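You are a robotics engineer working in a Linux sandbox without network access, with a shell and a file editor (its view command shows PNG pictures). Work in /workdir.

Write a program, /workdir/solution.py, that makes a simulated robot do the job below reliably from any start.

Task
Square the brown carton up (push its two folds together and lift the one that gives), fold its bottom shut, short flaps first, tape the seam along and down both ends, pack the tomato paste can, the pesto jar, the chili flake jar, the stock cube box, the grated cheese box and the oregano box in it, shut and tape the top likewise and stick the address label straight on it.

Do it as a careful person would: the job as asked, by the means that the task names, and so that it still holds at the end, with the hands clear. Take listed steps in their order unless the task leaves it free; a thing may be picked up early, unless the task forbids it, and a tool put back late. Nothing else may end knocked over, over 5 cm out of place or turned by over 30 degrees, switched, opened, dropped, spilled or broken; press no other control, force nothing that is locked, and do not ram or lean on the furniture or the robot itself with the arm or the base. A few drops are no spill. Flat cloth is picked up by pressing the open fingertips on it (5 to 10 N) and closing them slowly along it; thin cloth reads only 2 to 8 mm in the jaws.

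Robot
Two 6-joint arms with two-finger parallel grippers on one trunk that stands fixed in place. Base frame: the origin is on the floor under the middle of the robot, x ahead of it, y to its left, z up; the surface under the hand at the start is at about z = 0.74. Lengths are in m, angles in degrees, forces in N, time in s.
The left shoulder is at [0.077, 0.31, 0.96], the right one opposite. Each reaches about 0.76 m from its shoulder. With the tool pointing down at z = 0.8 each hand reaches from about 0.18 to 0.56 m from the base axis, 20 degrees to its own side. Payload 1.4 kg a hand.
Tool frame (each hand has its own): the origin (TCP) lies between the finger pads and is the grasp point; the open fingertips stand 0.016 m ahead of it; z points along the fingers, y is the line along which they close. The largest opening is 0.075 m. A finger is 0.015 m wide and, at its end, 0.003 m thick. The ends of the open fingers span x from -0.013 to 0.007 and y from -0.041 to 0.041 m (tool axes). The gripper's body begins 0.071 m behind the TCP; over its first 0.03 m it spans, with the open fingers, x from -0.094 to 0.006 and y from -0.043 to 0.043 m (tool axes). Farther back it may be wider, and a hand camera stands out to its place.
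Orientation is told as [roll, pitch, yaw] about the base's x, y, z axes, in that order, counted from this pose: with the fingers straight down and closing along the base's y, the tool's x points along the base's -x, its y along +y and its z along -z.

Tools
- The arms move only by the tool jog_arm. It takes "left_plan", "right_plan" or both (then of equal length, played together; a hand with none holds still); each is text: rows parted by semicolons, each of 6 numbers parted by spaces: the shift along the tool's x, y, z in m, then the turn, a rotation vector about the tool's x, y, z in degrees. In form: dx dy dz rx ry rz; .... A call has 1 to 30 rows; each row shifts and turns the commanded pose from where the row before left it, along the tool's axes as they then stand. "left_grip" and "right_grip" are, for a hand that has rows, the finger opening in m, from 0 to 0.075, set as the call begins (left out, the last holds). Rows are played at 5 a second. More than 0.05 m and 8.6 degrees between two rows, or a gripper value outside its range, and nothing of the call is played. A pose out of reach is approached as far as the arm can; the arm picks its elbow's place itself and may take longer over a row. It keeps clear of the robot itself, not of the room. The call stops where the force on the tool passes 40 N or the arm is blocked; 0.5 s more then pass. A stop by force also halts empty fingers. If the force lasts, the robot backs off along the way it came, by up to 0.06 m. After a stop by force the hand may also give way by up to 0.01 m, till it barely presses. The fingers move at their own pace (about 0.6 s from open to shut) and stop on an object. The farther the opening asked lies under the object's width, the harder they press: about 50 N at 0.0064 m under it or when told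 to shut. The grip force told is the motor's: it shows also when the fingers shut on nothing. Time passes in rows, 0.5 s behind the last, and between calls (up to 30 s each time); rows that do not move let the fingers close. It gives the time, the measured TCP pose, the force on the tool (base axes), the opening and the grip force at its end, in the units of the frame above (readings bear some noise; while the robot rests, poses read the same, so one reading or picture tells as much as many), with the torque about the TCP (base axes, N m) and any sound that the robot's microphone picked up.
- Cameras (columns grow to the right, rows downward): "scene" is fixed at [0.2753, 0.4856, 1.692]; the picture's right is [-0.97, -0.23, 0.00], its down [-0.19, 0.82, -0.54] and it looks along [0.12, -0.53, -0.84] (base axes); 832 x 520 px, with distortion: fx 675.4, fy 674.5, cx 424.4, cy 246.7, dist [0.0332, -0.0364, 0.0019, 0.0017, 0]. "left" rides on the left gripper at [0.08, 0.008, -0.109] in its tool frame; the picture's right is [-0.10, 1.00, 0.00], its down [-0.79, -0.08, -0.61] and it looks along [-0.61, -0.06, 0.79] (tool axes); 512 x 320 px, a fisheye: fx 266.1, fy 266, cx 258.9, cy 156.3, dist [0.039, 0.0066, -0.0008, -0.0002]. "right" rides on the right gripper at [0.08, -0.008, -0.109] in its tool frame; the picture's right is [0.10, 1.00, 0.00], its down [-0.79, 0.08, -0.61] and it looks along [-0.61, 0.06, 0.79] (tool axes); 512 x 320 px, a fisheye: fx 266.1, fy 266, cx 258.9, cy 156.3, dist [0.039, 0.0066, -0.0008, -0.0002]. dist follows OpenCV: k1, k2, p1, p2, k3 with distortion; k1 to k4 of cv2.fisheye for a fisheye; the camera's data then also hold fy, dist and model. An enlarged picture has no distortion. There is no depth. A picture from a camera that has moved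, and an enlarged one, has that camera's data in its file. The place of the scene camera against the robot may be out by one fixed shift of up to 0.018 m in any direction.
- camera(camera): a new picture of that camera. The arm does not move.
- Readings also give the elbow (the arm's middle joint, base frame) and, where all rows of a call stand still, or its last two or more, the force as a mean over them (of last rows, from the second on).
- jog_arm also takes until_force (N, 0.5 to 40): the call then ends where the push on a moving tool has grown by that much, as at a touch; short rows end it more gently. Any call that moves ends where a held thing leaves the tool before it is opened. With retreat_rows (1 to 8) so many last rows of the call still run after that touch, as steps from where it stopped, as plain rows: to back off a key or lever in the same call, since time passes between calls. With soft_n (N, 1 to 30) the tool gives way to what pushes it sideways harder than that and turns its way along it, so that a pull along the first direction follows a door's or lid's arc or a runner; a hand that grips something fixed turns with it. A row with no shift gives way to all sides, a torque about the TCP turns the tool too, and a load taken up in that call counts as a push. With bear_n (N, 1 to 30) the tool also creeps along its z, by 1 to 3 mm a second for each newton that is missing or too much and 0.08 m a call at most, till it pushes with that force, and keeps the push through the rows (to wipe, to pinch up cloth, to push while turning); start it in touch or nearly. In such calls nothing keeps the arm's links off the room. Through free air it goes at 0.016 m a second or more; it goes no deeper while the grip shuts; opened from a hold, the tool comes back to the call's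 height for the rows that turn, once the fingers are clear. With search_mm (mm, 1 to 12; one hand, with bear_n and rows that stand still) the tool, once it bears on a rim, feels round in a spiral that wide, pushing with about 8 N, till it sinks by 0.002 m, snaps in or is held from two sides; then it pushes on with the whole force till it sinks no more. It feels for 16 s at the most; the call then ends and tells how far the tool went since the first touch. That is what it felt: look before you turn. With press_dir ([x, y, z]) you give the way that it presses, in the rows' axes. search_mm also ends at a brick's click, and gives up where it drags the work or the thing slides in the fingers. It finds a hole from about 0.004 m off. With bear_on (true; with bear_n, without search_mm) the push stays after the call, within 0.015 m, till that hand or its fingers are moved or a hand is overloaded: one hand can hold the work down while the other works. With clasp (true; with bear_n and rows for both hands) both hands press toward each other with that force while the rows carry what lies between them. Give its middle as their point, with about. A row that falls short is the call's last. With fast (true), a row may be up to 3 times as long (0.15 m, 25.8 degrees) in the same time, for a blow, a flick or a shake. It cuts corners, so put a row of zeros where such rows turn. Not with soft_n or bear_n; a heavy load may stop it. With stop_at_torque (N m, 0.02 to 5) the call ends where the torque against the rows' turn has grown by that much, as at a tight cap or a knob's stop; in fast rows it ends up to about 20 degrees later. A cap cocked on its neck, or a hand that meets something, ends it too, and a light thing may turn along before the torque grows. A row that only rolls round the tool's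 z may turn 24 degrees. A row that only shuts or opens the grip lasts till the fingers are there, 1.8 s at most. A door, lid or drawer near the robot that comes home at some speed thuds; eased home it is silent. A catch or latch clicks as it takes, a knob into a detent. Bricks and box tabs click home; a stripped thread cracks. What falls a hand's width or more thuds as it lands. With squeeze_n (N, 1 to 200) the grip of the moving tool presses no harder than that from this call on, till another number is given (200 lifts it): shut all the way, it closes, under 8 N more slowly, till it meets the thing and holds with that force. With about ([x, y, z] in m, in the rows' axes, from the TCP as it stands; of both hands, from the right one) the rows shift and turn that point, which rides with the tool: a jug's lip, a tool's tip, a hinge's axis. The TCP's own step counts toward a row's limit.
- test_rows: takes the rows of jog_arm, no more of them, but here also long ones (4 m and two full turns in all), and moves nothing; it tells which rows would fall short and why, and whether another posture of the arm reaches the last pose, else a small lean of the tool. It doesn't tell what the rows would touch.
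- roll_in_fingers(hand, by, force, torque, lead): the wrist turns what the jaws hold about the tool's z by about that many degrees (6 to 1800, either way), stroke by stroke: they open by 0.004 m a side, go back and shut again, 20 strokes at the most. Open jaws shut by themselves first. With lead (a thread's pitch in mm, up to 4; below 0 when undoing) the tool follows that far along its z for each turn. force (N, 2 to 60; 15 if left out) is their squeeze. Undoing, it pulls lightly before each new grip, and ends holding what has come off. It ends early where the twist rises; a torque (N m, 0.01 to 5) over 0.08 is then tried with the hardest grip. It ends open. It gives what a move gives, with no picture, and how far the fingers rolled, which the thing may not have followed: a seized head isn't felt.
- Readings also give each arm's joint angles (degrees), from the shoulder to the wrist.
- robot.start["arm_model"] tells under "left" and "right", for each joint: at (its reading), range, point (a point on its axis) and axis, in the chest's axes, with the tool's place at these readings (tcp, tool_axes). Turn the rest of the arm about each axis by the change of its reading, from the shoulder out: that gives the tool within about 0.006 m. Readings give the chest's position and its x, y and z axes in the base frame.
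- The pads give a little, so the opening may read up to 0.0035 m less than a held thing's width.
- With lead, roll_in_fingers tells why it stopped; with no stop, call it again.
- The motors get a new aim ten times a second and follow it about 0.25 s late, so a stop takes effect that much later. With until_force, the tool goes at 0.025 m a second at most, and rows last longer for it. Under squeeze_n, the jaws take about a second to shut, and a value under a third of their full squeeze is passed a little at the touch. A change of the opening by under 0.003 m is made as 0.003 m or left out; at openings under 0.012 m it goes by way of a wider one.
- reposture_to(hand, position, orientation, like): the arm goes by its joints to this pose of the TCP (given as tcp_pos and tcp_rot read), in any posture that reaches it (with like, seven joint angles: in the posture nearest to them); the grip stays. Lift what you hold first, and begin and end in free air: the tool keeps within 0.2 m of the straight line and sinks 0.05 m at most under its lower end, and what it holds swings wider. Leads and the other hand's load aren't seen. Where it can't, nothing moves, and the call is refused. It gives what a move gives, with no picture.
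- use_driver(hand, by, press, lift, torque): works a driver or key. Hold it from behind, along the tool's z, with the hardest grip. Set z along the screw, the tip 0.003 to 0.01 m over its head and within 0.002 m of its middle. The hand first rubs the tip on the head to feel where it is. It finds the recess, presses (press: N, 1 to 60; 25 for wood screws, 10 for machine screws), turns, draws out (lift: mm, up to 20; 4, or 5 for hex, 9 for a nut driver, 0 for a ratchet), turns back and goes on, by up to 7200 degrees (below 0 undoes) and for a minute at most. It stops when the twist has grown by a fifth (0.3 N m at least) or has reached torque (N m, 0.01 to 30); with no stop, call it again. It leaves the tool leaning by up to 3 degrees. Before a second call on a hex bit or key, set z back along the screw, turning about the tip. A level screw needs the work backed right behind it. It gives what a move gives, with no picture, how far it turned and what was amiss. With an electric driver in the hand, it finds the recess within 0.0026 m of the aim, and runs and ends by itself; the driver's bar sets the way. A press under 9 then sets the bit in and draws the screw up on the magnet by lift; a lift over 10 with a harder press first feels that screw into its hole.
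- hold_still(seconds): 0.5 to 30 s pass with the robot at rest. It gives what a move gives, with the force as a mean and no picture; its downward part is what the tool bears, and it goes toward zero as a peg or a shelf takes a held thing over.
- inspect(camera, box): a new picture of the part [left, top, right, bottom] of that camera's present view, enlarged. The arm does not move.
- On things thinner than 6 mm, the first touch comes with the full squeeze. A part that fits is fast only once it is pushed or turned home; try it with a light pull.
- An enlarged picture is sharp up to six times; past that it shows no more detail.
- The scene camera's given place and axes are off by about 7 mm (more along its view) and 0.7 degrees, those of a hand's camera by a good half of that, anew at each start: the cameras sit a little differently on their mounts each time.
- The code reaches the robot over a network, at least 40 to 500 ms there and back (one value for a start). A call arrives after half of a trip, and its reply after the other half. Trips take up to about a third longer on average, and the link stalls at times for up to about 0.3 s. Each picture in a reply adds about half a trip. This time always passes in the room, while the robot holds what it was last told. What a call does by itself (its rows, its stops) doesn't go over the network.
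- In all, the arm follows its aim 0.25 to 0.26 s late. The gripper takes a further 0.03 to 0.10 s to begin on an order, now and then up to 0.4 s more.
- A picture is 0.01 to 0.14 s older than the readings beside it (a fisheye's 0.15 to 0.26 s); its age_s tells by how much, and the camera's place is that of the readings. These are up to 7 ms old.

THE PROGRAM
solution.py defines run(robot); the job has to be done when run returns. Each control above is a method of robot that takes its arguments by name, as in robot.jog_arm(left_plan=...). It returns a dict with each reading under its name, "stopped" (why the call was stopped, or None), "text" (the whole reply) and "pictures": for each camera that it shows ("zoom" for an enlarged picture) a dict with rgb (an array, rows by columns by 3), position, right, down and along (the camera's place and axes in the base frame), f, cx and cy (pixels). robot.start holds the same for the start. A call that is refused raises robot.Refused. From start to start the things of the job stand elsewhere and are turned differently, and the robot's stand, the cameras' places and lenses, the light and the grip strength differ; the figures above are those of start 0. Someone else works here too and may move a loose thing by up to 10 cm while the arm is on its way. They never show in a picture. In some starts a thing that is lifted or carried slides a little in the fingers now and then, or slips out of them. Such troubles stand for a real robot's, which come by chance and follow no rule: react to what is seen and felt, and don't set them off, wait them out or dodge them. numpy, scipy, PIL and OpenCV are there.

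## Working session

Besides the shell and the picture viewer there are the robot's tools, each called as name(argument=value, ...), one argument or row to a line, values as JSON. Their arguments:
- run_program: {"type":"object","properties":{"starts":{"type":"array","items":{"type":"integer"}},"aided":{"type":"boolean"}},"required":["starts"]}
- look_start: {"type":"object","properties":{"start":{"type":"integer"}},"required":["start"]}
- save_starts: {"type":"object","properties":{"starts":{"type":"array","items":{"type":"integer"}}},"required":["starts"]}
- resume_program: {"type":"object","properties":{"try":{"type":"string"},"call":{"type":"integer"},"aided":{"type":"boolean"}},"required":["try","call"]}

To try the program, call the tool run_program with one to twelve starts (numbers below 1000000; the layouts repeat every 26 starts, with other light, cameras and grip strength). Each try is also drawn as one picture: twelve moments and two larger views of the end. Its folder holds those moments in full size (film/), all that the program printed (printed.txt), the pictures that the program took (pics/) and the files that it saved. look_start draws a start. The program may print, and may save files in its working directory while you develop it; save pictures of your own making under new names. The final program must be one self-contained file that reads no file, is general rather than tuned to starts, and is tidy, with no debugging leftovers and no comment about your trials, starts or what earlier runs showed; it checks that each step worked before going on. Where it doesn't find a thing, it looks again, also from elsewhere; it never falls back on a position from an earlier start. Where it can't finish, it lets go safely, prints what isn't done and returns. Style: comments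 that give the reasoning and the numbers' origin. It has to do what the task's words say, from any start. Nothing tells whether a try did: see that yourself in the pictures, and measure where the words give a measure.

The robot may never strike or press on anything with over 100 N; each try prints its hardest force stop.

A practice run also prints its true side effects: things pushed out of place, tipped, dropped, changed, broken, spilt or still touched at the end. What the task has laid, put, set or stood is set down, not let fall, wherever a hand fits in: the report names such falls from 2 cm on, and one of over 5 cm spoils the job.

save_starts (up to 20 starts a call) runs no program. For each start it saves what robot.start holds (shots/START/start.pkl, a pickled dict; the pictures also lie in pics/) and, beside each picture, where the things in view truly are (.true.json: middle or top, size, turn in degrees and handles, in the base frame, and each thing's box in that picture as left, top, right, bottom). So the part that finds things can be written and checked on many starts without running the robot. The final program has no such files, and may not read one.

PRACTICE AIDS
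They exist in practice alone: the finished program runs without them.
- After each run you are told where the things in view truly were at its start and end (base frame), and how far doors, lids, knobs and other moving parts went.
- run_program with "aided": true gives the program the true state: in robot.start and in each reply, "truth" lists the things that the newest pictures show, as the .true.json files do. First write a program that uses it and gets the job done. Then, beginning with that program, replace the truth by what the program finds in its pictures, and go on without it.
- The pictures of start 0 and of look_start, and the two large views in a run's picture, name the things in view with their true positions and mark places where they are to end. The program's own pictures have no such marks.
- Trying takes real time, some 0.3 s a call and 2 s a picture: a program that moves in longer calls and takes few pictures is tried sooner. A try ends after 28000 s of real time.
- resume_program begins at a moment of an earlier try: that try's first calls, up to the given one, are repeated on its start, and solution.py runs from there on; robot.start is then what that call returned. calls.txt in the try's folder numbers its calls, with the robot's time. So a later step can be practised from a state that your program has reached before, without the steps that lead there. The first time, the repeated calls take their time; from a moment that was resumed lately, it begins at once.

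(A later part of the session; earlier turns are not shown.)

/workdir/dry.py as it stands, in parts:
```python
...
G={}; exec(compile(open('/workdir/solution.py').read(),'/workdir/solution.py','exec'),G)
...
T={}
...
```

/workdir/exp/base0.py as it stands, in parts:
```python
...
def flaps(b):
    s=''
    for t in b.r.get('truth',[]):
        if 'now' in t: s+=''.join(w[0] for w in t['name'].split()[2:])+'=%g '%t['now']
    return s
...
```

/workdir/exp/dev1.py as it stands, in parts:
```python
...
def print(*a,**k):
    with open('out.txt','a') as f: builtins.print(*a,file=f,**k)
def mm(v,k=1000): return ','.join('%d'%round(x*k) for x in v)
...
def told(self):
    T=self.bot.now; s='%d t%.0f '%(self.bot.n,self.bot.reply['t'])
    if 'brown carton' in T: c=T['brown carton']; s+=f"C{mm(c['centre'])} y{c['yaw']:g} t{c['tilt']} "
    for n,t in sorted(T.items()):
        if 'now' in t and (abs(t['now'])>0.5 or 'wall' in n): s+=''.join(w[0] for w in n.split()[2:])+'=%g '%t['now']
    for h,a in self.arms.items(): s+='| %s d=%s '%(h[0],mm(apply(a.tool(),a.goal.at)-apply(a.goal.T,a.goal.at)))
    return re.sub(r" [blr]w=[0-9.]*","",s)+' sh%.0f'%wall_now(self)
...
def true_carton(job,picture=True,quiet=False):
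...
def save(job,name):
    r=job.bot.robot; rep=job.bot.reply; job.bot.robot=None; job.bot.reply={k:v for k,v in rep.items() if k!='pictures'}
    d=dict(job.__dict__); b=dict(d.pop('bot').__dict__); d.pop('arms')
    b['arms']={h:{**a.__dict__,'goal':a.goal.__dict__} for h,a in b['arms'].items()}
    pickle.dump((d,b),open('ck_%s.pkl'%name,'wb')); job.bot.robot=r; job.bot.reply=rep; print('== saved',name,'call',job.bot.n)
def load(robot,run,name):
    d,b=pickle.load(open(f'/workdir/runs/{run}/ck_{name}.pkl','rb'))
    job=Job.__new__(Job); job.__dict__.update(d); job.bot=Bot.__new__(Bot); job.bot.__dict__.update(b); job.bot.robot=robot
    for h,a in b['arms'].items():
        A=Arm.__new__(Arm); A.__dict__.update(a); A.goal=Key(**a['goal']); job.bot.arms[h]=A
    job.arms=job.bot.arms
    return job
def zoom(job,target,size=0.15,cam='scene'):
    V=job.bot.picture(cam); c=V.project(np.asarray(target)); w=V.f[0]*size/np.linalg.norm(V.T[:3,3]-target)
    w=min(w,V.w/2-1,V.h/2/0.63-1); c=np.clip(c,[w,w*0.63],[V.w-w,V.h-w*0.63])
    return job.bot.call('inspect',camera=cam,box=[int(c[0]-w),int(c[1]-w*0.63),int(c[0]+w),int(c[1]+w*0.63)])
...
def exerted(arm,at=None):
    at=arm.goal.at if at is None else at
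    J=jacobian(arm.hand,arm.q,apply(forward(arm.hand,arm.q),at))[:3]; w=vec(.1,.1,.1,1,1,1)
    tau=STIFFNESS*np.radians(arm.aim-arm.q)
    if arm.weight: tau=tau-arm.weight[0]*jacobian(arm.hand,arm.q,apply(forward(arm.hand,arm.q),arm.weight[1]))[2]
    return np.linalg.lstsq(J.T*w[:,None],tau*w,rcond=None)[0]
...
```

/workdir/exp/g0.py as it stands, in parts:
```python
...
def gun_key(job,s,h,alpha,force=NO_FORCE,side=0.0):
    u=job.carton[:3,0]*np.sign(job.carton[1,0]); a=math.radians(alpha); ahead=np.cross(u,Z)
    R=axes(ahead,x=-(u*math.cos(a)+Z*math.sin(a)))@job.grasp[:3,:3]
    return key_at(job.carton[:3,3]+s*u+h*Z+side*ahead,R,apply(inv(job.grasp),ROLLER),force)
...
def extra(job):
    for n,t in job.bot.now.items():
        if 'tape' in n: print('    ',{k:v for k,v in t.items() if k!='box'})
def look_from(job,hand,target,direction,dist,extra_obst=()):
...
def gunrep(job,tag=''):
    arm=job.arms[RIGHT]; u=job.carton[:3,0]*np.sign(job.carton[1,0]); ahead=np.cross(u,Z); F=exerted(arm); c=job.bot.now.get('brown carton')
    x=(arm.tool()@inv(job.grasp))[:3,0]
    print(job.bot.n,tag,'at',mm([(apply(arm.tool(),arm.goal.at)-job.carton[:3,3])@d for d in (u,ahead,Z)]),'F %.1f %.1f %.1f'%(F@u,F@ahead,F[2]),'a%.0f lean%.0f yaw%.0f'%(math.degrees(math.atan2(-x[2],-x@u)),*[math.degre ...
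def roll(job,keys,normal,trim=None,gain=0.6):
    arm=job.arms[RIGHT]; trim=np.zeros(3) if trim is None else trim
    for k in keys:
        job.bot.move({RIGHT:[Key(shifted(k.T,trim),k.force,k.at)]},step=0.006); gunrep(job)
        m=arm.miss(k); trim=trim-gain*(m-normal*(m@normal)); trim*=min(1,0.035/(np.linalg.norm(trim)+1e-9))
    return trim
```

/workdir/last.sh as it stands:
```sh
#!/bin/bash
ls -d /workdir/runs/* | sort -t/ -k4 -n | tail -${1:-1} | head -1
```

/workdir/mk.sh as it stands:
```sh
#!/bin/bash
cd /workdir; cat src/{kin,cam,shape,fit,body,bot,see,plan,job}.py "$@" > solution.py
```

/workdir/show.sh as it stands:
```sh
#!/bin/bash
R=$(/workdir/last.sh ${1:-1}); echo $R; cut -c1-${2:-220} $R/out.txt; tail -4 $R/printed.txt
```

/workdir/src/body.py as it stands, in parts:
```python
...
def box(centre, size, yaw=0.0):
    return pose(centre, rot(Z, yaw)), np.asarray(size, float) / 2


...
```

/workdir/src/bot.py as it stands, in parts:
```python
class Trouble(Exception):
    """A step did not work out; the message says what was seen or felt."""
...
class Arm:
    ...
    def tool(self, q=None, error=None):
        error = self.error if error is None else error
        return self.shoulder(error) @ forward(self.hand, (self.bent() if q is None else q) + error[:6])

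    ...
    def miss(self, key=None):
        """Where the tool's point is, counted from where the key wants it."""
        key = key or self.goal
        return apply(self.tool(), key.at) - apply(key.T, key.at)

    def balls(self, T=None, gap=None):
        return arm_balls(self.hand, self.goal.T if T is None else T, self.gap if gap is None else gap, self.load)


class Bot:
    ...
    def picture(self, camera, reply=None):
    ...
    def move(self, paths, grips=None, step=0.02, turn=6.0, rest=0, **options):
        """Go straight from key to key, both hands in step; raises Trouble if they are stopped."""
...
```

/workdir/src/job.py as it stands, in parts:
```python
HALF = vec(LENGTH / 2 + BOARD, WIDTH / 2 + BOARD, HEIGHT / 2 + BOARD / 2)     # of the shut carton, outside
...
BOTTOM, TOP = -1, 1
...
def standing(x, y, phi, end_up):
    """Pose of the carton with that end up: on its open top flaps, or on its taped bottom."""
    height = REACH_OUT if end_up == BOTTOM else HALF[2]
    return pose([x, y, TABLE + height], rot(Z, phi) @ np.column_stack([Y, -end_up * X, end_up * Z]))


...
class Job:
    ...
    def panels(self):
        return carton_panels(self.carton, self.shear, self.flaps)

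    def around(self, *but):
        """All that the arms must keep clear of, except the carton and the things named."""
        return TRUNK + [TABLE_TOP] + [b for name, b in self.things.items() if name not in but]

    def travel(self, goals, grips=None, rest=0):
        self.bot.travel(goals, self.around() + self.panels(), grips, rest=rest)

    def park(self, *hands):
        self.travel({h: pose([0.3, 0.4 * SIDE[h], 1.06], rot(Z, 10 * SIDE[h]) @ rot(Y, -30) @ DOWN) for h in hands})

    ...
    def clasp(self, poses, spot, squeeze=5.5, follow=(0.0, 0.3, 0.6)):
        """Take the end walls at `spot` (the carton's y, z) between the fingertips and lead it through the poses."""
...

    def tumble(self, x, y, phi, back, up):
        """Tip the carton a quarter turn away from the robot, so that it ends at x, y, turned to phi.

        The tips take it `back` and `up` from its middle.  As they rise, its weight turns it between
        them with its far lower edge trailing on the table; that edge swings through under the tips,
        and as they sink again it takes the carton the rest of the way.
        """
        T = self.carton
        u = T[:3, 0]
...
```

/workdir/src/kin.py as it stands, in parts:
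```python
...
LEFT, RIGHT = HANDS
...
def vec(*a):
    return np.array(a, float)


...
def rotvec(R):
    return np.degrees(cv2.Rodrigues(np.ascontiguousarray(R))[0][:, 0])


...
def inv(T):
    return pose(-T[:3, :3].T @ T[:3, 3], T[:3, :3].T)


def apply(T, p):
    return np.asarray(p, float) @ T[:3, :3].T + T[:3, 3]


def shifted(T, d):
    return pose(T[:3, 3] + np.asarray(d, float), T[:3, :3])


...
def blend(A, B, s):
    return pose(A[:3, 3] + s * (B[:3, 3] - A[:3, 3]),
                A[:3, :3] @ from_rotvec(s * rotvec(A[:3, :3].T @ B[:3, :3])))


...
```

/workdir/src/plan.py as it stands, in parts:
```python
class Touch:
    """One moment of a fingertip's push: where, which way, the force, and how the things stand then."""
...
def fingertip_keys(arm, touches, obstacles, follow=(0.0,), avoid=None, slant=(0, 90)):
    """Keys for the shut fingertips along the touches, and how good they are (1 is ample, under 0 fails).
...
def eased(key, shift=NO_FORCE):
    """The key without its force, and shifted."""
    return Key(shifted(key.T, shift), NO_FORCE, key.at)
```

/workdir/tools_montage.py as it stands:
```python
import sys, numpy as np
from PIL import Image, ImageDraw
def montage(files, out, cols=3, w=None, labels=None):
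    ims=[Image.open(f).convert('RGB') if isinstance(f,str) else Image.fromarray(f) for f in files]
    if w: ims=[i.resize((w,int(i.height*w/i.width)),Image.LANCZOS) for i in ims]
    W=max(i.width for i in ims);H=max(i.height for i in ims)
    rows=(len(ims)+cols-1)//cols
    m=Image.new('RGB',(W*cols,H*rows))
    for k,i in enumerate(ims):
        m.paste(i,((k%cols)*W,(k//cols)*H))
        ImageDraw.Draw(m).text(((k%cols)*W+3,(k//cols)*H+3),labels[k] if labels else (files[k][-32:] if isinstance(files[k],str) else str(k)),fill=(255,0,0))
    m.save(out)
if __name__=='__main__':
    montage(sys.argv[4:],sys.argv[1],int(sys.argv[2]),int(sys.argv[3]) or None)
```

```bash
cd /workdir; cat > exp/f4.py <<'E'
def run(robot):
    job=load(robot,'059_start7','end'); bot=job.bot; arm=job.arms[RIGHT]; L=job.arms[LEFT]
    u=job.carton[:3,0]*np.sign(job.carton[1,0]); ahead=np.cross(u,Z)
    W=HALF[0]+RR; H=0.053+RR; gunrep(job); A=15
    roll(job,[gun_key(job,0.104,H,25,2*u-7*Z),gun_key(job,0.108,H,A,2*u-4*Z)],Z)
    roll(job,[gun_key(job,s,h,A,f) for s,h,f in ((0.115,H,0*u),(0.13,H+0.002,0*u),(W+0.005,H-0.003,0*u),(W+0.008,0.045,0*Z),(W+0.006,0.04,0*Z))],0*Z)
    av=np.vstack([arm.balls(gun_key(job,W,h,A).T) for h in (0.045,0)])
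    keys,m=fingertip_keys(L,[Touch(job.carton[:3,3]+0.053*Z+0.02*u,-Z,-12*Z,job.panels())],job.around(),avoid=av); k=keys[0]; print(m,k.T[:3,2])
    job.travel({LEFT:eased(k,0.02*Z).T},{LEFT:0}); bot.move({LEFT:[eased(k,-0.003*Z),k]},step=0.008); print(job.told()); save(job,'wall')
    roll(job,[gun_key(job,W,0.04,A,-f*u) for f in (0,1,2,3,4,5,6)],u)
    roll(job,[gun_key(job,W,h,A,-6*u-1*Z) for h in np.arange(0.032,-0.03,-0.008)],u)
    zoom(job,job.carton[:3,3]+0.1*u,0.15); extra(job); 
    roll(job,[gun_key(job,W,-0.024,A,-2*u)],u)
    bot.move({LEFT:[eased(k),eased(k,0.02*Z)]}); job.park(LEFT);save(job,'down')
    roll(job,[gun_key(job,W,-0.024,a,-1*u) for a in (20,25,30,34,38,42,46,50)],u)
    roll(job,[gun_key(job,W+0.02,-0.024,50),gun_key(job,W+0.04,-0.024,50)],0*Z)
    job.travel({RIGHT:gun_key(job,-0.25,0.1,70).T})
    zoom(job,job.carton[:3,3]+0.1*u,0.2); extra(job); save(job,'cut')
E
./mk.sh exp/dev1.py exp/g0.py exp/f4.py; python3 dry.py 7; sed -n 9,11p tmp/dry/out.txt;  tail -3 tmp/dry/out.txt
```

```text
dry ok, robot time 50, cpu 2
0.9285753600778556 [ 0.871 -0.043 -0.49 ]
t16
== saved wall call 155
185  at 178,0,-24 F -1.2 1.7 -5.1 a50 lean0 yaw0 353,-138,876 -61.0
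     {'name': 'red tape gun', 'centre': [0.336, 0.052, 1.069], 'size': [0.307, 0.125, 0.058], 'yaw': -56.0, 'tilt': 92, 'foot_top_z': [0.923, 1.216], 'handles': [[0.291, 0.121, 1.115]]}
== saved cut call 188
```

resume_program(
  try="runs/059_start7",
  call=146,
  aided=true,
)

```text
start 7: the program ran to its end; ended at 346 s after 42 calls; force stops 0; side effects: parcel gun is still touched; picture: runs/062_start7/film.png
truly, at the start (base frame, m): brown carton middle [0.451, -0.115, 0.742], turned -85.0 degrees; tomato paste can middle [0.545, 0.136, 0.78], turned 83.0 degrees; brown carton inside top [0.407, -0.119, 0.828], turned -85.0 degrees; pesto jar middle [0.447, 0.14, 0.782], turned 88.0 degrees; chili flake jar middle [0.349, 0.143, 0.784], turned 93.0 degrees; stock cube box middle [0.548, 0.236, 0.764], turned 87.0 degrees; grated cheese box middle [0.45, 0.24, 0.778], turned 92.0 degrees; oregano box middle [0.352, 0.243, 0.774], turned 86.0 degrees; address label middle [0.608, -0.493, 0.815], turned -89.0 degrees; brown carton front bottom flap middle [0.357, -0.123, 0.742], turned to 0.0 degrees (shut 90.0, open 0.0); brown carton left bottom flap middle [0.358, -0.088, 0.749], turned to 0.0 degrees (shut 90.0, open 0.0); brown carton back bottom flap middle [0.373, -0.293, 0.752], turned to 0.0 degrees (shut 90.0, open 0.0); brown carton left wall middle [0.448, -0.08, 0.749], turned to 2.0 degrees (shut 90.0, open 0.0); brown carton back wall middle [0.467, -0.284, 0.752], turned to 178.0 degrees (shut 90.0, open 0.0); brown carton left top flap middle [0.537, -0.072, 0.749], turned to 0.0 degrees (shut 90.0, open 0.0); brown carton front top flap middle [0.544, -0.106, 0.742], turned to 0.0 degrees (shut 90.0, open 0.0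)
truly, at the end (base frame, m): brown carton middle [0.354, -0.14, 0.876], turned -61.0 degrees; tomato paste can middle [0.545, 0.137, 0.78], turned 83.0 degrees; brown carton inside top [0.43, -0.098, 0.921], turned -61.0 degrees; pesto jar middle [0.446, 0.142, 0.782], turned 88.0 degrees; chili flake jar middle [0.349, 0.143, 0.784], turned 93.0 degrees; stock cube box middle [0.548, 0.236, 0.764], turned 87.0 degrees; grated cheese box middle [0.45, 0.24, 0.778], turned 92.0 degrees; oregano box middle [0.352, 0.243, 0.774], turned 86.0 degrees; address label middle [0.608, -0.493, 0.815], turned -89.0 degrees; red tape gun middle [0.548, -0.313, 1.126], turned -62.0 degrees; brown carton right bottom flap middle [0.471, -0.169, 0.923], turned to 90.0 degrees (shut 90.0, open 0.0); brown carton right wall middle [0.49, -0.207, 0.876], turned to 87.7 degrees (shut 90.0, open 0.0); brown carton back bottom flap middle [0.471, -0.082, 0.927], turned to 90.0 degrees (shut 90.0, open 0.0); brown carton front bottom flap middle [0.392, -0.119, 0.927], turned to 90.3 degrees (shut 90.0, open 0.0); brown carton back wall middle [0.509, -0.062, 0.876], turned to 92.3 degrees (shut 90.0, open 0.0); brown carton left bottom flap middle [0.392, -0.032, 0.923], turned to 90.1 degrees (shut 90.0, open 0.0)
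truly, parts that move: brown carton front bottom flap turns from 90 (shut) to 0 (open) degrees: 0 at the start, 0 to 90.3 on the way, 90.3 at the end; brown carton left bottom flap turns from 90 (shut) to 0 (open) degrees: 0 at the start, 0 to 90.1 on the way, 90.1 at the end; brown carton back bottom flap turns from 90 (shut) to 0 (open) degrees: 0 at the start, 0 to 90.2 on the way, 90 at the end; brown carton left wall turns from 90 (shut) to 0 (open) degrees: 2 at the start, 2 to 87.7 on the way, 87.7 at the end; brown carton back wall turns from 90 (shut) to 0 (open) degrees: 178 at the start, 92.3 to 178 on the way, 92.3 at the end; brown carton left top flap turns from 90 (shut) to 0 (open) degrees: 0 at the start, 0 to 0 on the way, -0 at the end; brown carton front top flap turns from 90 (shut) to 0 (open) degrees: 0 at the start, 0 to 0 on the way, 0 at the end; brown carton right bottom flap turns from 90 (shut) to 0 (open) degrees: 90.1 at the start, 90 to 90.1 on the way, 90 at the end
```

```bash
cd /workdir; ./show.sh; python3 tools_montage.py tmp/m.png 2 700 $(ls $(./last.sh)/pics/*zoom.png | tail -2)
```

```text
/workdir/runs/062_start7
146  at 101,2,67 F 3.5 -4.2 -9.6 a40 lean3 yaw4 353,-138,876 -61.0
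   ! 147 heard rip
147  at 111,6,66 F 1.6 -1.3 -6.5 a26 lean1 yaw1 353,-138,876 -61.0
148  at 112,5,65 F 1.8 -2.7 -3.4 a16 lean1 yaw2 353,-138,876 -61.0
149  at 115,2,68 F 1.0 -1.7 0.2 a16 lean1 yaw0 353,-138,876 -61.0
150  at 130,1,69 F 1.4 -2.4 0.5 a16 lean0 yaw0 353,-138,876 -61.0
151  at 143,1,61 F 2.0 -3.1 1.0 a16 lean0 yaw0 353,-138,876 -61.0
152  at 146,0,45 F 1.4 -2.4 0.8 a16 lean0 yaw0 353,-138,876 -61.0
153  at 144,0,41 F 0.7 -1.4 0.4 a16 lean0 yaw0 353,-138,876 -61.0
0.9285753600778556 [ 0.871 -0.043 -0.49 ]
155 t304 C353,-138,876 y-61 t90 bbf=90.2 fbf=90.3 lbf=90.1 rbf=90.1 | l d=0,0,1 | r d=1,2,-1  sh88
== saved wall call 155
156  at 137,2,39 F 1.7 -2.4 0.8 a16 lean0 yaw-0 353,-138,876 -61.0
157  at 136,-2,39 F 0.2 -0.8 0.6 a15 lean0 yaw-1 353,-138,876 -61.0
158  at 133,-3,39 F -0.1 -0.9 0.7 a15 lean-0 yaw-2 353,-138,876 -61.0
159  at 132,-2,40 F -1.3 -0.5 0.6 a15 lean0 yaw-2 353,-138,876 -61.0
160  at 131,-1,40 F -2.5 -0.2 0.4 a15 lean0 yaw-2 353,-138,876 -61.0
161  at 132,-1,41 F -3.7 0.2 0.3 a15 lean0 yaw-2 353,-138,876 -61.0
   ! 162 heard rip
162  at 131,-1,40 F -4.9 0.3 0.1 a15 lean0 yaw-2 353,-138,876 -61.0
163  at 132,-5,28 F -3.5 -1.1 0.3 a15 lean-0 yaw-2 353,-138,876 -61.0
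164  at 131,-3,23 F -4.4 0.1 -0.0 a15 lean-1 yaw-2 353,-138,876 -61.0
   ! 165 heard rip
165  at 131,-2,17 F -5.1 1.0 -0.4 a15 lean-0 yaw-2 353,-138,876 -61.0
166  at 131,0,7 F -4.2 -0.1 0.1 a15 lean-0 yaw-2 353,-138,876 -61.0
167  at 131,0,1 F -4.3 0.1 -0.1 a15 lean-0 yaw-2 353,-138,876 -61.0
168  at 131,0,-8 F -4.5 0.3 -0.1 a15 lean-0 yaw-2 353,-138,876 -61.0
169  at 131,0,-16 F -4.3 -0.0 -0.1 a15 lean-0 yaw-2 353,-138,876 -61.0
170  at 131,0,-25 F -3.8 -0.6 0.2 a15 lean-0 yaw-2 353,-138,876 -61.0
     {'name': 'red tape gun', 'centre': [0.309, 0.127, 0.935], 'size': [0.307, 0.125, 0.058], 'yaw': -64.0, 'tilt': 89, 'foot_top_z': [0.832, 1.039], 'handles': [[0.267, 0.212, 0.945]]}
173  at 133,-2,-26 F 0.7 -1.9 1.0 a15 lean0 yaw-2 353,-138,876 -61.0
== saved down call 175
176  at 134,-1,-26 F 0.8 -1.6 0.8 a20 lean0 yaw-1 354,-139,876 -61.0
177  at 134,0,-25 F 0.5 -1.2 0.3 a25 lean0 yaw-1 354,-139,876 -61.0
178  at 134,0,-23 F 0.5 -1.1 0.6 a30 lean-0 yaw-1 354,-139,876 -61.0
179  at 135,1,-24 F 0.0 -0.6 0.1 a34 lean0 yaw-1 354,-139,876 -61.0
180  at 133,1,-24 F 0.8 -2.2 0.9 a38 lean0 yaw-1 354,-139,876 -61.0
181  at 134,1,-22 F 0.2 -1.3 0.4 a42 lean0 yaw-1 354,-139,876 -61.0
182  at 133,0,-25 F 0.7 -2.0 1.1 a45 lean-0 yaw-1 354,-139,876 -61.0
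183  at 136,1,-24 F -0.4 -0.6 -0.0 a50 lean0 yaw-1 354,-140,876 -61.0
184  at 161,3,-23 F -0.6 0.4 -0.8 a51 lean1 yaw-0 354,-140,876 -61.0
185  at 180,2,-25 F -0.0 -1.7 0.4 a51 lean1 yaw-0 354,-140,876 -61.0
   ! 186 heard snap
     {'name': 'red tape gun', 'centre': [0.548, -0.313, 1.126], 'size': [0.307, 0.125, 0.058], 'yaw': -62.0, 'tilt': 90, 'foot_top_z': [0.96, 1.291], 'handles': [[0.525, -0.27, 1.207]]}
== saved cut call 188
```

View /workdir/tmp/m.png

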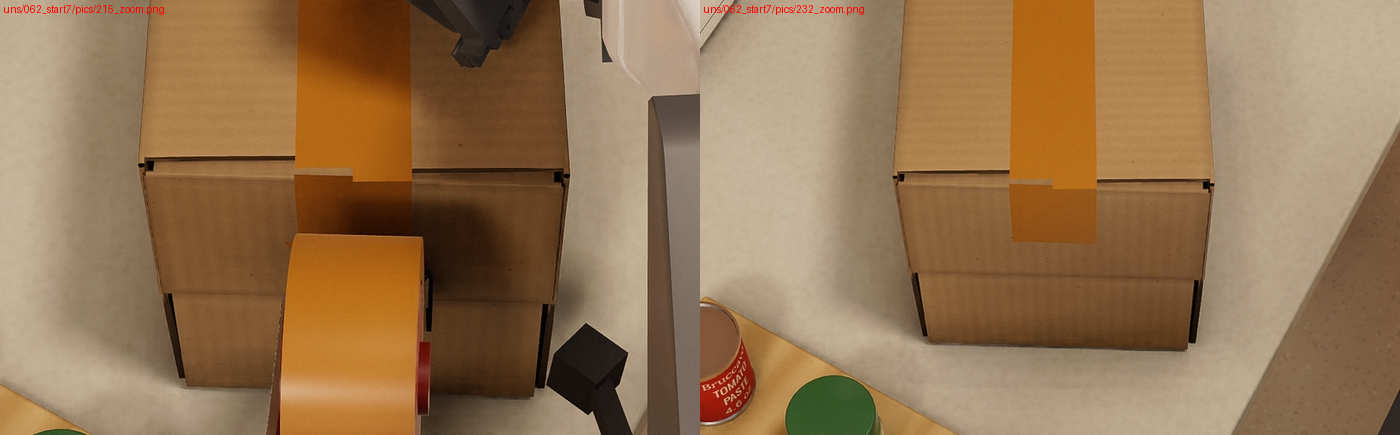

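```bash
cd /workdir
cat >> exp/g0.py <<'E'
def put_gun(job):
    bot=job.bot; arm=job.arms[RIGHT]; G=job.gun_home
    job.travel({RIGHT:shifted(G,0.12*Z+0.04*Y)})
    bot.move({RIGHT:[shifted(G,0.03*Z),shifted(G,0.008*Z)]},step=0.01)
    arm.weight=None; bot.move({RIGHT:[G]},step=0.004); bot.move({RIGHT:[G]},{RIGHT:0.06},rest=4); arm.load=None
    bot.move({RIGHT:[shifted(G,-0.08*G[:3,2])]}); extra(job)
    job.things['gun']=box((0.402,-0.629,0.778),(0.307,0.125,0.058),90)
E
cat > exp/f5.py <<'E'
def run(robot):
    job=load(robot,'062_start7','cut'); bot=job.bot; job.chunk=6
    put_gun(job); job.park(RIGHT); true_carton(job); job.flaps['left',-1]=job.flaps['right',-1]=90
    look_from(job,RIGHT,job.carton[:3,3],vec(0.2,-1,0.8),0.35); bot.picture(RIGHT); job.park(RIGHT)
    T=job.carton
    job.clasp([blend(T,standing(0.41,-0.11,0,BOTTOM),s) for s in np.linspace(0,1,9)],(0,0.02))
    job.park(LEFT,RIGHT); true_carton(job); save(job,'taped')
    job.tumble(0.46,-0.11,0,0.06,0.005); job.park(LEFT,RIGHT); true_carton(job); save(job,'t2')
    job.tumble(0.42,-0.11,0,0.034,0.0); job.park(LEFT,RIGHT); true_carton(job); save(job,'t3')
E
./mk.sh exp/dev1.py exp/g0.py exp/f5.py; python3 dry.py 7; grep -v '^t' tmp/dry/out.txt
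```

```text
dry ok, robot time 66, cpu 7
     {'name': 'red tape gun', 'centre': [0.548, -0.313, 1.126], 'size': [0.307, 0.125, 0.058], 'yaw': -62.0, 'tilt': 90, 'foot_top_z': [0.96, 1.291], 'handles': [[0.525, -0.27, 1.207]]}
left merit 1.5798592012851962 [ 0.383 -0.557 -0.737] [ 0.201 -0.645 -0.737] [ 0.007 -0.003  0.016]
right merit 2.0 [ 0.034  0.633 -0.773] [ 0.219  0.595 -0.773] [0.007 0.003 0.016]
felt {'left': np.float64(0.0), 'right': np.float64(0.0)}
== saved taped call 205
left merit 2.0 [-0.079 -0.574 -0.815] [-0.079 -0.574 -0.815] [ 0.007 -0.003  0.016]
right merit 2.0 [ 0.472  0.601 -0.644] [ 0.472  0.601 -0.644] [0.007 0.003 0.016]
felt {'left': np.float64(0.0), 'right': np.float64(0.0)}
== saved t2 call 214
left merit 1.5189215624987462 [ 0.523 -0.666 -0.532] [ 0.523 -0.666 -0.532] [ 0.007 -0.003  0.016]
right merit 1.7181053027438071 [ 0.591  0.648 -0.48 ] [ 0.309  0.648 -0.696] [0.007 0.003 0.016]
felt {'left': np.float64(0.0), 'right': np.float64(0.0)}
== saved t3 call 223
```

resume_program(
  try="runs/062_start7",
  call=188,
  aided=true,
)

```text
start 7: the program crashed; ended at 425 s after 38 calls; force stops 1, the hardest at 47 N; side effects: parcel right bottom is still touched; parcel front bottom is still touched; picture: runs/063_start7/film.png
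truly, at the start (base frame, m): brown carton middle [0.451, -0.115, 0.742], turned -85.0 degrees; tomato paste can middle [0.545, 0.136, 0.78], turned 83.0 degrees; brown carton inside top [0.407, -0.119, 0.828], turned -85.0 degrees; pesto jar middle [0.447, 0.14, 0.782], turned 88.0 degrees; chili flake jar middle [0.349, 0.143, 0.784], turned 93.0 degrees; stock cube box middle [0.548, 0.236, 0.764], turned 87.0 degrees; grated cheese box middle [0.45, 0.24, 0.778], turned 92.0 degrees; oregano box middle [0.352, 0.243, 0.774], turned 86.0 degrees; address label middle [0.608, -0.493, 0.815], turned -89.0 degrees; brown carton front bottom flap middle [0.357, -0.123, 0.742], turned to 0.0 degrees (shut 90.0, open 0.0); brown carton left bottom flap middle [0.358, -0.088, 0.749], turned to 0.0 degrees (shut 90.0, open 0.0); brown carton back bottom flap middle [0.373, -0.293, 0.752], turned to 0.0 degrees (shut 90.0, open 0.0); brown carton left wall middle [0.448, -0.08, 0.749], turned to 2.0 degrees (shut 90.0, open 0.0); brown carton back wall middle [0.467, -0.284, 0.752], turned to 178.0 degrees (shut 90.0, open 0.0); brown carton left top flap middle [0.537, -0.072, 0.749], turned to 0.0 degrees (shut 90.0, open 0.0); brown carton front top flap middle [0.544, -0.106, 0.742], turned to 0.0 degrees (shut 90.0, open 0.0)
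truly, at the end (base frame, m): brown carton middle [0.326, -0.111, 0.874], turned -88.0 degrees; tomato paste can middle [0.545, 0.137, 0.78], turned 83.0 degrees; brown carton inside top [0.413, -0.108, 0.918], turned -88.0 degrees; pesto jar middle [0.446, 0.142, 0.782], turned 88.0 degrees; chili flake jar middle [0.349, 0.143, 0.784], turned 93.0 degrees; stock cube box middle [0.548, 0.236, 0.764], turned 87.0 degrees; grated cheese box middle [0.45, 0.24, 0.778], turned 92.0 degrees; oregano box middle [0.352, 0.243, 0.774], turned 86.0 degrees; address label middle [0.608, -0.493, 0.815], turned -89.0 degrees; brown carton left bottom flap middle [0.41, -0.033, 0.92], turned to 90.0 degrees (shut 90.0, open 0.0); brown carton right bottom flap middle [0.418, -0.19, 0.92], turned to 90.1 degrees (shut 90.0, open 0.0); brown carton left wall middle [0.41, 0.01, 0.873], turned to 87.7 degrees (shut 90.0, open 0.0); brown carton right wall middle [0.417, -0.233, 0.873], turned to 87.7 degrees (shut 90.0, open 0.0); brown carton front bottom flap middle [0.37, -0.11, 0.924], turned to 90.2 degrees (shut 90.0, open 0.0); brown carton back bottom flap middle [0.457, -0.113, 0.924], turned to 89.9 degrees (shut 90.0, open 0.0); brown carton right top flap middle [0.416, -0.233, 0.783], turned to 1.1 degrees (shut 90.0, open 0.0)
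truly, parts that move: brown carton front bottom flap turns from 90 (shut) to 0 (open) degrees: 0 at the start, 0 to 90.3 on the way, 90.2 at the end; brown carton left bottom flap turns from 90 (shut) to 0 (open) degrees: 0 at the start, 0 to 90.1 on the way, 90 at the end; brown carton back bottom flap turns from 90 (shut) to 0 (open) degrees: 0 at the start, 0 to 90.2 on the way, 89.9 at the end; brown carton left wall turns from 90 (shut) to 0 (open) degrees: 2 at the start, 2 to 87.7 on the way, 87.7 at the end; brown carton back wall turns from 90 (shut) to 0 (open) degrees: 178 at the start, 92.3 to 178 on the way, 92.3 at the end; brown carton left top flap turns from 90 (shut) to 0 (open) degrees: 0 at the start, 0 to 0 on the way, 0 at the end; brown carton front top flap turns from 90 (shut) to 0 (open) degrees: 0 at the start, -3.6 to 0.8 on the way, -3.6 at the end; brown carton right bottom flap turns from 90 (shut) to 0 (open) degrees: 90.1 at the start, 90 to 90.1 on the way, 90.1 at the end
Traceback (most recent call last):
  File "solution.py", line 1409, in run
    job.tumble(0.42,-0.11,0,0.034,0.0); job.park(LEFT,RIGHT); true_carton(job); save(job,'t3')
    ~~~~~~~~~~^^^^^^^^^^^^^^^^^^^^^^^^
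  File "solution.py", line 1181, in tumble
    self.clasp(poses + [shifted(poses[-1], -0.002 * Z)], held[1:])
    ~~~~~~~~~~^^^^^^^^^^^^^^^^^^^^^^^^^^^^^^^^^^^^^^^^^^^^^^^^^^^^
  File "solution.py", line 1147, in clasp
    self.bot.move({h: keys[h][i:i + self.chunk] for h in HANDS}, step=0.012, turn=4)
    ~~~~~~~~~~~~~^^^^^^^^^^^^^^^^^^^^^^^^^^^^^^^^^^^^^^^^^^^^^^^^^^^^^^^^^^^^^^^^^^^
  File "solution.py", line 651, in move
    raise Trouble(stopped)
<run_path>.Trouble: stopped in row 14 (right hand): the force on the tool passed its limit at 47 N (the readings are from after the stop); the commanded pose is now the measured one
```

```bash
cd /workdir; ./show.sh; cp $(./last.sh)/film.png tmp/film.png
```

```text
/workdir/runs/063_start7
     {'name': 'red tape gun', 'centre': [0.405, -0.63, 0.778], 'size': [0.307, 0.125, 0.058], 'yaw': 90.0, 'tilt': 0, 'foot_top_z': [0.749, 0.807], 'handles': [[0.422, -0.724, 0.778]]}
true carton 430,-97,876 phi 29.1 moved 0,-1,0 [0.2 0.1 0.5] res 0.0010 195 t362 C354,-140,876 y-61 t90 bbf=90 fbf=90.3 ftf=0.8 rbf=90 | l d=0,0,0 | r d=1,-1,-3  sh88
left merit 1.6699986237156288 [ 0.51  -0.469 -0.721] [ 0.346 -0.602 -0.72 ] [ 0.007 -0.003  0.016]
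right merit 2.0 [ 0.046  0.604 -0.796] [ 0.225  0.561 -0.797] [0.007 0.003 0.016]
felt {'left': np.float64(-0.0029832073079279035), 'right': np.float64(-0.0026018845335044455)}
204 t382 C338,-120,880 y-79 t90 fbf=90.3 lbf=90.1 rbf=90 | l d=1,0,2 | r d=1,1,-3  sh88
205 t383 C333,-113,879 y-86 t90 fbf=90.2 lbf=90.1 rbf=90 | l d=1,0,2 | r d=1,1,-2  sh88
true carton 419,-106,876 phi 4.0 moved 9,4,1 [-0.  -0.1  4. ] res 0.0009 208 t388 C333,-112,876 y-86 t90 bbf=90 fbf=90.2 ftf=0.8 rbf=90 | l d=1,0,0 | r d=1,1,-4  sh88
== saved taped call 208
left merit 2.0 [-0.079 -0.574 -0.815] [-0.079 -0.574 -0.815] [ 0.007 -0.003  0.016]
right merit 2.0 [ 0.472  0.601 -0.644] [ 0.472  0.601 -0.644] [0.007 0.003 0.016]
felt {'left': np.float64(-0.0032845464135812918), 'right': np.float64(-0.0028925193282034797)}
214 t400 C363,-154,876 y-69 t90 bbf=90 fbf=90.2 lbf=90 rbf=90 | l d=3,-8,9 | r d=-5,7,1  sh88
215 t403 C385,-146,875 y-69 t90 bbf=90 fbf=90.2 lbf=90 rbf=90 | l d=-2,-7,10 | r d=-8,20,36  sh88
216 t404 C402,-144,873 y-69 t90 bbf=90 fbf=90.2 lbf=90 rbf=90 | l d=-3,-6,11 | r d=-7,23,52  sh88
true carton 473,-138,876 phi 18.8 moved 13,-28,48 [ 14.7 -89.   14.8] res 0.0009 219 t409 C391,-166,876 y-71 t90 bbf=89.9 fbf=90.2 ftf=-3.6 rbf=90 rtf=1.2 | l d=1,1,1 | r d=0,2,-4  sh88
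== saved t2 call 219
left merit 1.8483325447348347 [ 0.558 -0.477 -0.679] [ 0.163 -0.564 -0.809] [ 0.007 -0.003  0.016]
right merit 2.0 [ 0.441  0.67  -0.597] [ 0.161  0.592 -0.79 ] [0.007 0.003 0.016]
felt {'left': np.float64(-0.003149033871276374), 'right': np.float64(-0.002693951654746285)}
225 t422 C345,-126,927 y-82 t107 fbf=90.2 lbf=90 rbf=90 rtf=1.2 | l d=1,1,0 | r d=0,0,-3  sh88
    ~~~~~~~~~~~~~^^^^^^^^^^^^^^^^^^^^^^^^^^^^^^^^^^^^^^^^^^^^^^^^^^^^^^^^^^^^^^^^^^^
  File "solution.py", line 651, in move
    raise Trouble(stopped)
<run_path>.Trouble: stopped in row 14 (right hand): the force on the tool passed its limit at 47 N (the readings are from after the stop); the commanded pose is now the measured one
```

View /workdir/tmp/film.png

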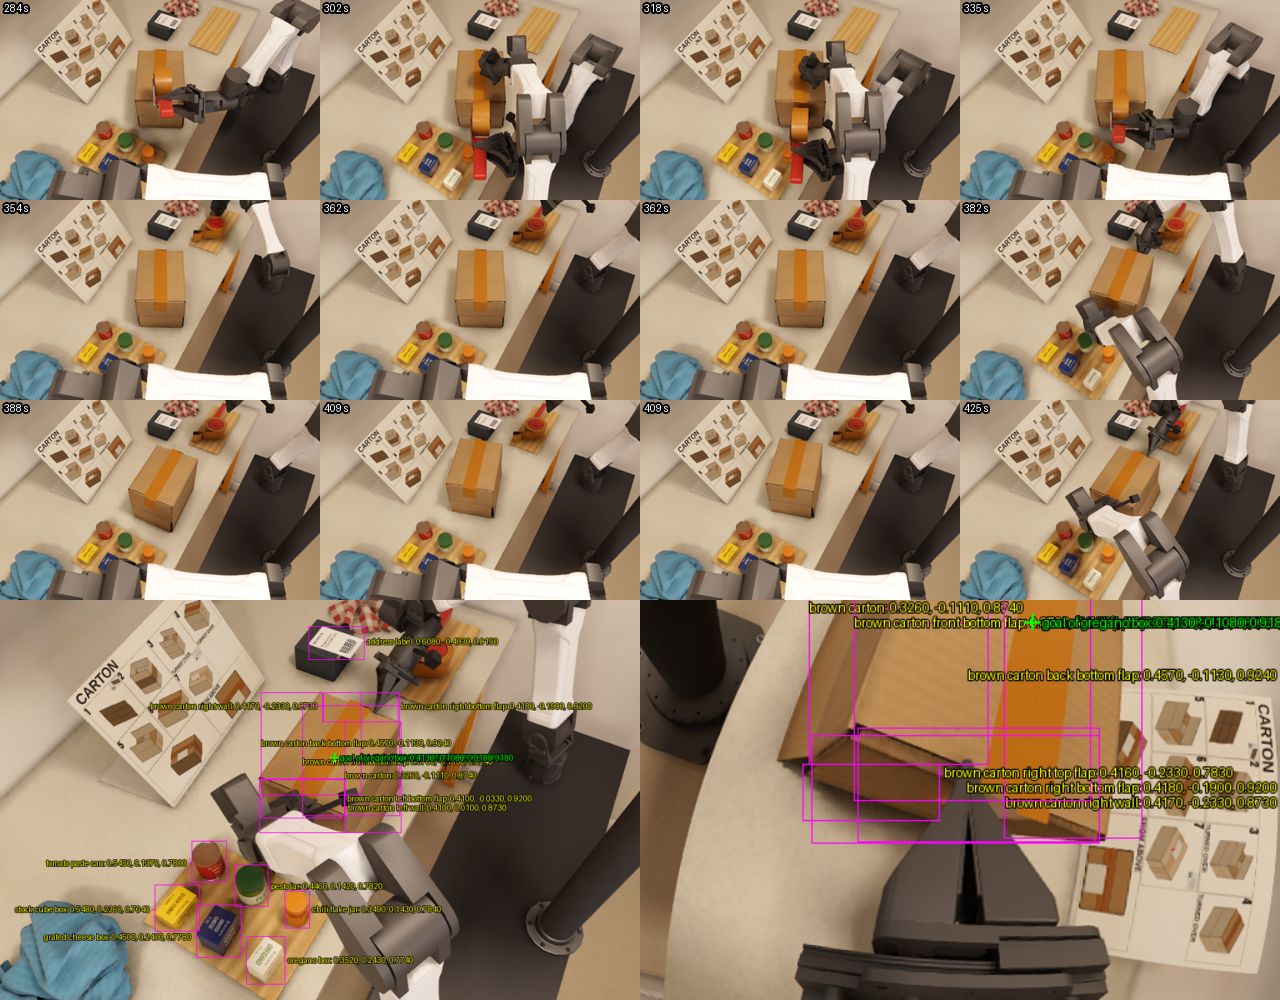

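```bash
cd /workdir; cat > exp/f5.py <<'E'
def run(robot):
    job=load(robot,'063_start7','taped'); bot=job.bot; job.chunk=1
    mv=bot.move; n=[0]
    def move(*a,**k):
        mv(*a,**k); n[0]+=1
        keep=(job.carton,job.shear,dict(job.flaps)); true_carton(job,False,True); P=job.panels()
        print(bot.n,'C',mm(job.carton[:3,3]),'rot',mm(rotvec(job.carton[:3,:3]@keep[0][:3,:3].T),1),*['| on %s d %s F %s'%(mm(apply(inv(job.carton),apply(a.tool(),a.goal.at))),mm(a.miss()),mm(exerted(a),10)) for a in job.arms.values()])
        job.carton,job.shear,job.flaps=keep
        if n[0]>11: raise Trouble('enough')
    bot.move=move; Job.told=lambda s:''
    try: job.tumble(0.46,-0.11,0,0.06,0.005)
    except Trouble as e: print(e)
    zoom(job,job.carton[:3,3],0.2)
E
./mk.sh exp/dev1.py exp/g0.py exp/f5.py
```

```text
(no output)
```

resume_program(
  try="runs/063_start7",
  call=208,
  aided=true,
)

```text
start 7: the program ran to its end; ended at 407 s after 15 calls; force stops 0; side effects: none; picture: runs/064_start7/film.png
truly, at the start (base frame, m): brown carton middle [0.451, -0.115, 0.742], turned -85.0 degrees; tomato paste can middle [0.545, 0.136, 0.78], turned 83.0 degrees; brown carton inside top [0.407, -0.119, 0.828], turned -85.0 degrees; pesto jar middle [0.447, 0.14, 0.782], turned 88.0 degrees; chili flake jar middle [0.349, 0.143, 0.784], turned 93.0 degrees; stock cube box middle [0.548, 0.236, 0.764], turned 87.0 degrees; grated cheese box middle [0.45, 0.24, 0.778], turned 92.0 degrees; oregano box middle [0.352, 0.243, 0.774], turned 86.0 degrees; address label middle [0.608, -0.493, 0.815], turned -89.0 degrees; brown carton front bottom flap middle [0.357, -0.123, 0.742], turned to 0.0 degrees (shut 90.0, open 0.0); brown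 carton left bottom flap middle [0.358, -0.088, 0.749], turned to 0.0 degrees (shut 90.0, open 0.0); brown carton back bottom flap middle [0.373, -0.293, 0.752], turned to 0.0 degrees (shut 90.0, open 0.0); brown carton left wall middle [0.448, -0.08, 0.749], turned to 2.0 degrees (shut 90.0, open 0.0); brown carton back wall middle [0.467, -0.284, 0.752], turned to 178.0 degrees (shut 90.0, open 0.0); brown carton left top flap middle [0.537, -0.072, 0.749], turned to 0.0 degrees (shut 90.0, open 0.0); brown carton front top flap middle [0.544, -0.106, 0.742], turned to 0.0 degrees (shut 90.0, open 0.0)
truly, at the end (base frame, m): brown carton middle [0.361, -0.151, 0.876], turned -67.0 degrees; tomato paste can middle [0.545, 0.137, 0.78], turned 83.0 degrees; brown carton inside top [0.441, -0.117, 0.921], turned -67.0 degrees; pesto jar middle [0.446, 0.142, 0.782], turned 88.0 degrees; chili flake jar middle [0.349, 0.143, 0.784], turned 93.0 degrees; stock cube box middle [0.548, 0.236, 0.764], turned 87.0 degrees; grated cheese box middle [0.45, 0.24, 0.778], turned 92.0 degrees; oregano box middle [0.352, 0.243, 0.774], turned 86.0 degrees; address label middle [0.608, -0.493, 0.815], turned -89.0 degrees; brown carton left bottom flap middle [0.41, -0.048, 0.923], turned to 90.0 degrees (shut 90.0, open 0.0); brown carton right bottom flap middle [0.474, -0.192, 0.923], turned to 90.0 degrees (shut 90.0, open 0.0); brown carton left wall middle [0.395, -0.008, 0.876], turned to 87.7 degrees (shut 90.0, open 0.0); brown carton front bottom flap middle [0.401, -0.134, 0.927], turned to 90.2 degrees (shut 90.0, open 0.0); brown carton right wall middle [0.49, -0.232, 0.876], turned to 87.7 degrees (shut 90.0, open 0.0); brown carton back bottom flap middle [0.484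, -0.106, 0.927], turned to 89.9 degrees (shut 90.0, open 0.0); brown carton back wall middle [0.524, -0.089, 0.876], turned to 92.3 degrees (shut 90.0, open 0.0)
truly, parts that move: brown carton front bottom flap turns from 90 (shut) to 0 (open) degrees: 0 at the start, 0 to 90.3 on the way, 90.2 at the end; brown carton left bottom flap turns from 90 (shut) to 0 (open) degrees: 0 at the start, 0 to 90.1 on the way, 90 at the end; brown carton back bottom flap turns from 90 (shut) to 0 (open) degrees: 0 at the start, 0 to 90 on the way, 89.9 at the end; brown carton left wall turns from 90 (shut) to 0 (open) degrees: 2 at the start, 2 to 87.7 on the way, 87.7 at the end; brown carton back wall turns from 90 (shut) to 0 (open) degrees: 178 at the start, 92.3 to 178 on the way, 92.3 at the end; brown carton left top flap turns from 90 (shut) to 0 (open) degrees: 0 at the start, 0 to 0 on the way, 0 at the end; brown carton front top flap turns from 90 (shut) to 0 (open) degrees: 0 at the start, 0 to 0.8 on the way, 0.7 at the end; brown carton right bottom flap turns from 90 (shut) to 0 (open) degrees: 90 at the start, 90 to 90 on the way, 90 at the end
```

```bash
cd /workdir; ./show.sh | grep -v '^$'
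```

```text
/workdir/runs/064_start7
left merit 2.0 [-0.079 -0.574 -0.815] [-0.079 -0.574 -0.815] [ 0.007 -0.003  0.016]
right merit 2.0 [ 0.472  0.601 -0.644] [ 0.472  0.601 -0.644] [0.007 0.003 0.016]
210 C 420,-106,876 rot 0,0,0 | on 125,-61,-6 d -1,1,1 F -3,-25,-21 | on -123,-59,-2 d 0,0,-3 F -45,-72,42
211 C 419,-105,876 rot 0,0,0 | on 120,-61,-5 d 0,2,0 F -6,-45,-31 | on -121,-58,-1 d 2,-2,-4 F -36,-42,30
212 C 419,-105,876 rot 0,0,0 | on 119,-60,-1 d 0,7,-4 F -12,-82,-44 | on -121,-55,2 d 4,-6,-7 F -35,-10,30
felt {'left': np.float64(-0.002966407616188133), 'right': np.float64(-0.0033590401945746548)}
213 C 421,-104,878 rot 0,1,0 | on 120,-60,-1 d 2,2,-1 F -5,-70,-4 | on -121,-62,1 d -1,1,-4 F -59,-33,53
214 C 424,-103,885 rot 1,4,1 | on 120,-60,-3 d 2,1,-1 F -7,-72,-9 | on -121,-69,-5 d -2,1,-4 F -37,-5,37
215 C 434,-102,893 rot 2,9,2 | on 120,-61,-3 d 2,1,0 F -8,-71,-12 | on -121,-73,-7 d -1,0,-3 F -33,8,28
216 C 442,-102,898 rot 2,13,2 | on 120,-62,-4 d 1,1,1 F -8,-80,-18 | on -121,-76,-10 d -1,0,-3 F -30,12,23
217 C 450,-102,903 rot 2,17,2 | on 120,-62,-5 d 1,1,1 F -6,-78,-16 | on -120,-79,-11 d 0,0,-2 F -25,20,20
218 C 447,-112,889 rot -2,10,11 | on 129,-34,-51 d 1,-5,6 F -2,-40,-8 | on -94,-90,-36 d -4,5,0 F -38,-37,34
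219 C 441,-117,876 rot 0,0,19 | on 125,9,-80 d 2,-9,11 F -3,-14,-9 | on -80,-82,-72 d -7,7,2 F -18,-26,19
220 C 441,-117,876 rot 0,0,19 | on 122,17,-85 d 2,-8,11 F -7,-26,-18 | on -82,-75,-76 d -6,8,2 F -38,-62,35
221 C 441,-117,876 rot 0,0,19 | on 118,26,-86 d 2,-9,10 F -6,-22,-14 | on -85,-68,-79 d -5,8,3 F -31,-50,27
enough
```

```bash
cd /workdir; python3 - <<'E'
s=open('src/job.py').read()
s=s.replace("def tumble(self, x, y, phi, back, up):","def tumble(self, x, y, phi, back, up, squeeze=5.5):").replace("held[1:])\n","held[1:], squeeze)\n")
open('src/job.py','w').write(s)
E
cat > exp/f5.py <<'E'
def run(robot):
    job=load(robot,'063_start7','taped'); bot=job.bot; job.chunk=2
    def told2(s):
        keep=(job.carton,job.shear,dict(job.flaps)); true_carton(job,False,True); P=job.panels()
        r=' '.join(map(str,(bot.n,'C',mm(job.carton[:3,3]),'rot',mm(rotvec(job.carton[:3,:3]@keep[0][:3,:3].T),1),*['| on %s d %s'%(mm(apply(inv(job.carton),apply(a.tool(),a.goal.at))),mm(a.miss())) for a in job.arms.values()])))
        job.carton,job.shear,job.flaps=keep; return r
    Job.told=told2
    job.tumble(0.46,-0.11,0,0.052,0.005,12); want=job.carton; job.park(LEFT,RIGHT); Job.told=told; true_carton(job); save(job,'t2')
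    if np.linalg.norm(rotvec(want[:3,:3]@job.carton[:3,:3].T))>20: return
    Job.told=told2
    job.tumble(0.42,-0.11,0,0.034,0.0,12); job.park(LEFT,RIGHT); Job.told=told; true_carton(job); save(job,'t3')
E
./mk.sh exp/dev1.py exp/g0.py exp/f5.py
```

```text
(no output)
```

resume_program(
  try="runs/063_start7",
  call=208,
  aided=true,
)

```text
start 7: the program ran to its end; ended at 437 s after 30 calls; force stops 0; side effects: none; picture: runs/065_start7/film.png
truly, at the start (base frame, m): brown carton middle [0.451, -0.115, 0.742], turned -85.0 degrees; tomato paste can middle [0.545, 0.136, 0.78], turned 83.0 degrees; brown carton inside top [0.407, -0.119, 0.828], turned -85.0 degrees; pesto jar middle [0.447, 0.14, 0.782], turned 88.0 degrees; chili flake jar middle [0.349, 0.143, 0.784], turned 93.0 degrees; stock cube box middle [0.548, 0.236, 0.764], turned 87.0 degrees; grated cheese box middle [0.45, 0.24, 0.778], turned 92.0 degrees; oregano box middle [0.352, 0.243, 0.774], turned 86.0 degrees; address label middle [0.608, -0.493, 0.815], turned -89.0 degrees; brown carton front bottom flap middle [0.357, -0.123, 0.742], turned to 0.0 degrees (shut 90.0, open 0.0); brown carton left bottom flap middle [0.358, -0.088, 0.749], turned to 0.0 degrees (shut 90.0, open 0.0); brown carton back bottom flap middle [0.373, -0.293, 0.752], turned to 0.0 degrees (shut 90.0, open 0.0); brown carton left wall middle [0.448, -0.08, 0.749], turned to 2.0 degrees (shut 90.0, open 0.0); brown carton back wall middle [0.467, -0.284, 0.752], turned to 178.0 degrees (shut 90.0, open 0.0); brown carton left top flap middle [0.537, -0.072, 0.749], turned to 0.0 degrees (shut 90.0, open 0.0); brown carton front top flap middle [0.544, -0.106, 0.742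], turned to 0.0 degrees (shut 90.0, open 0.0)
truly, at the end (base frame, m): brown carton middle [0.51, -0.108, 0.792], turned -91.0 degrees; tomato paste can middle [0.545, 0.137, 0.78], turned 83.0 degrees; brown carton inside top [0.423, -0.107, 0.748], turned -91.0 degrees; pesto jar middle [0.446, 0.142, 0.782], turned 88.0 degrees; chili flake jar middle [0.349, 0.143, 0.784], turned 93.0 degrees; stock cube box middle [0.548, 0.236, 0.764], turned 87.0 degrees; grated cheese box middle [0.45, 0.24, 0.778], turned 92.0 degrees; oregano box middle [0.352, 0.243, 0.774], turned 86.0 degrees; address label middle [0.608, -0.493, 0.815], turned -89.0 degrees; brown carton right top flap middle [0.422, -0.232, 0.883], turned to -0.0 degrees (shut 90.0, open 0.0); brown carton right wall middle [0.421, -0.232, 0.793], turned to 87.7 degrees (shut 90.0, open 0.0); brown carton back top flap middle [0.338, -0.112, 0.887], turned to 0.8 degrees (shut 90.0, open 0.0); red tape gun middle [0.405, -0.63, 0.778], turned 90.0 degrees; brown carton back wall middle [0.337, -0.112, 0.793], turned to 92.3 degrees (shut 90.0, open 0.0); brown carton right bottom flap middle [0.42, -0.189, 0.746], turned to 89.9 degrees (shut 90.0, open 0.0); brown carton front top flap middle [0.51, -0.108, 0.886], turned to 0.7 degrees (shut 90.0, open 0.0)
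truly, parts that move: brown carton front bottom flap turns from 90 (shut) to 0 (open) degrees: 0 at the start, 0 to 90.2 on the way, 90.2 at the end; brown carton left bottom flap turns from 90 (shut) to 0 (open) degrees: 0 at the start, 0 to 90.1 on the way, 89.9 at the end; brown carton back bottom flap turns from 90 (shut) to 0 (open) degrees: 0 at the start, 0 to 90 on the way, 90 at the end; brown carton left wall turns from 90 (shut) to 0 (open) degrees: 2 at the start, 2 to 87.7 on the way, 87.7 at the end; brown carton back wall turns from 90 (shut) to 0 (open) degrees: 178 at the start, 92.3 to 178 on the way, 92.3 at the end; brown carton left top flap turns from 90 (shut) to 0 (open) degrees: 0 at the start, 0 to 0 on the way, -0 at the end; brown carton front top flap turns from 90 (shut) to 0 (open) degrees: 0 at the start, 0 to 0.8 on the way, 0.7 at the end; brown carton right wall turns from 90 (shut) to 0 (open) degrees: 87.7 at the start, 87.7 to 87.7 on the way, 87.7 at the end
```

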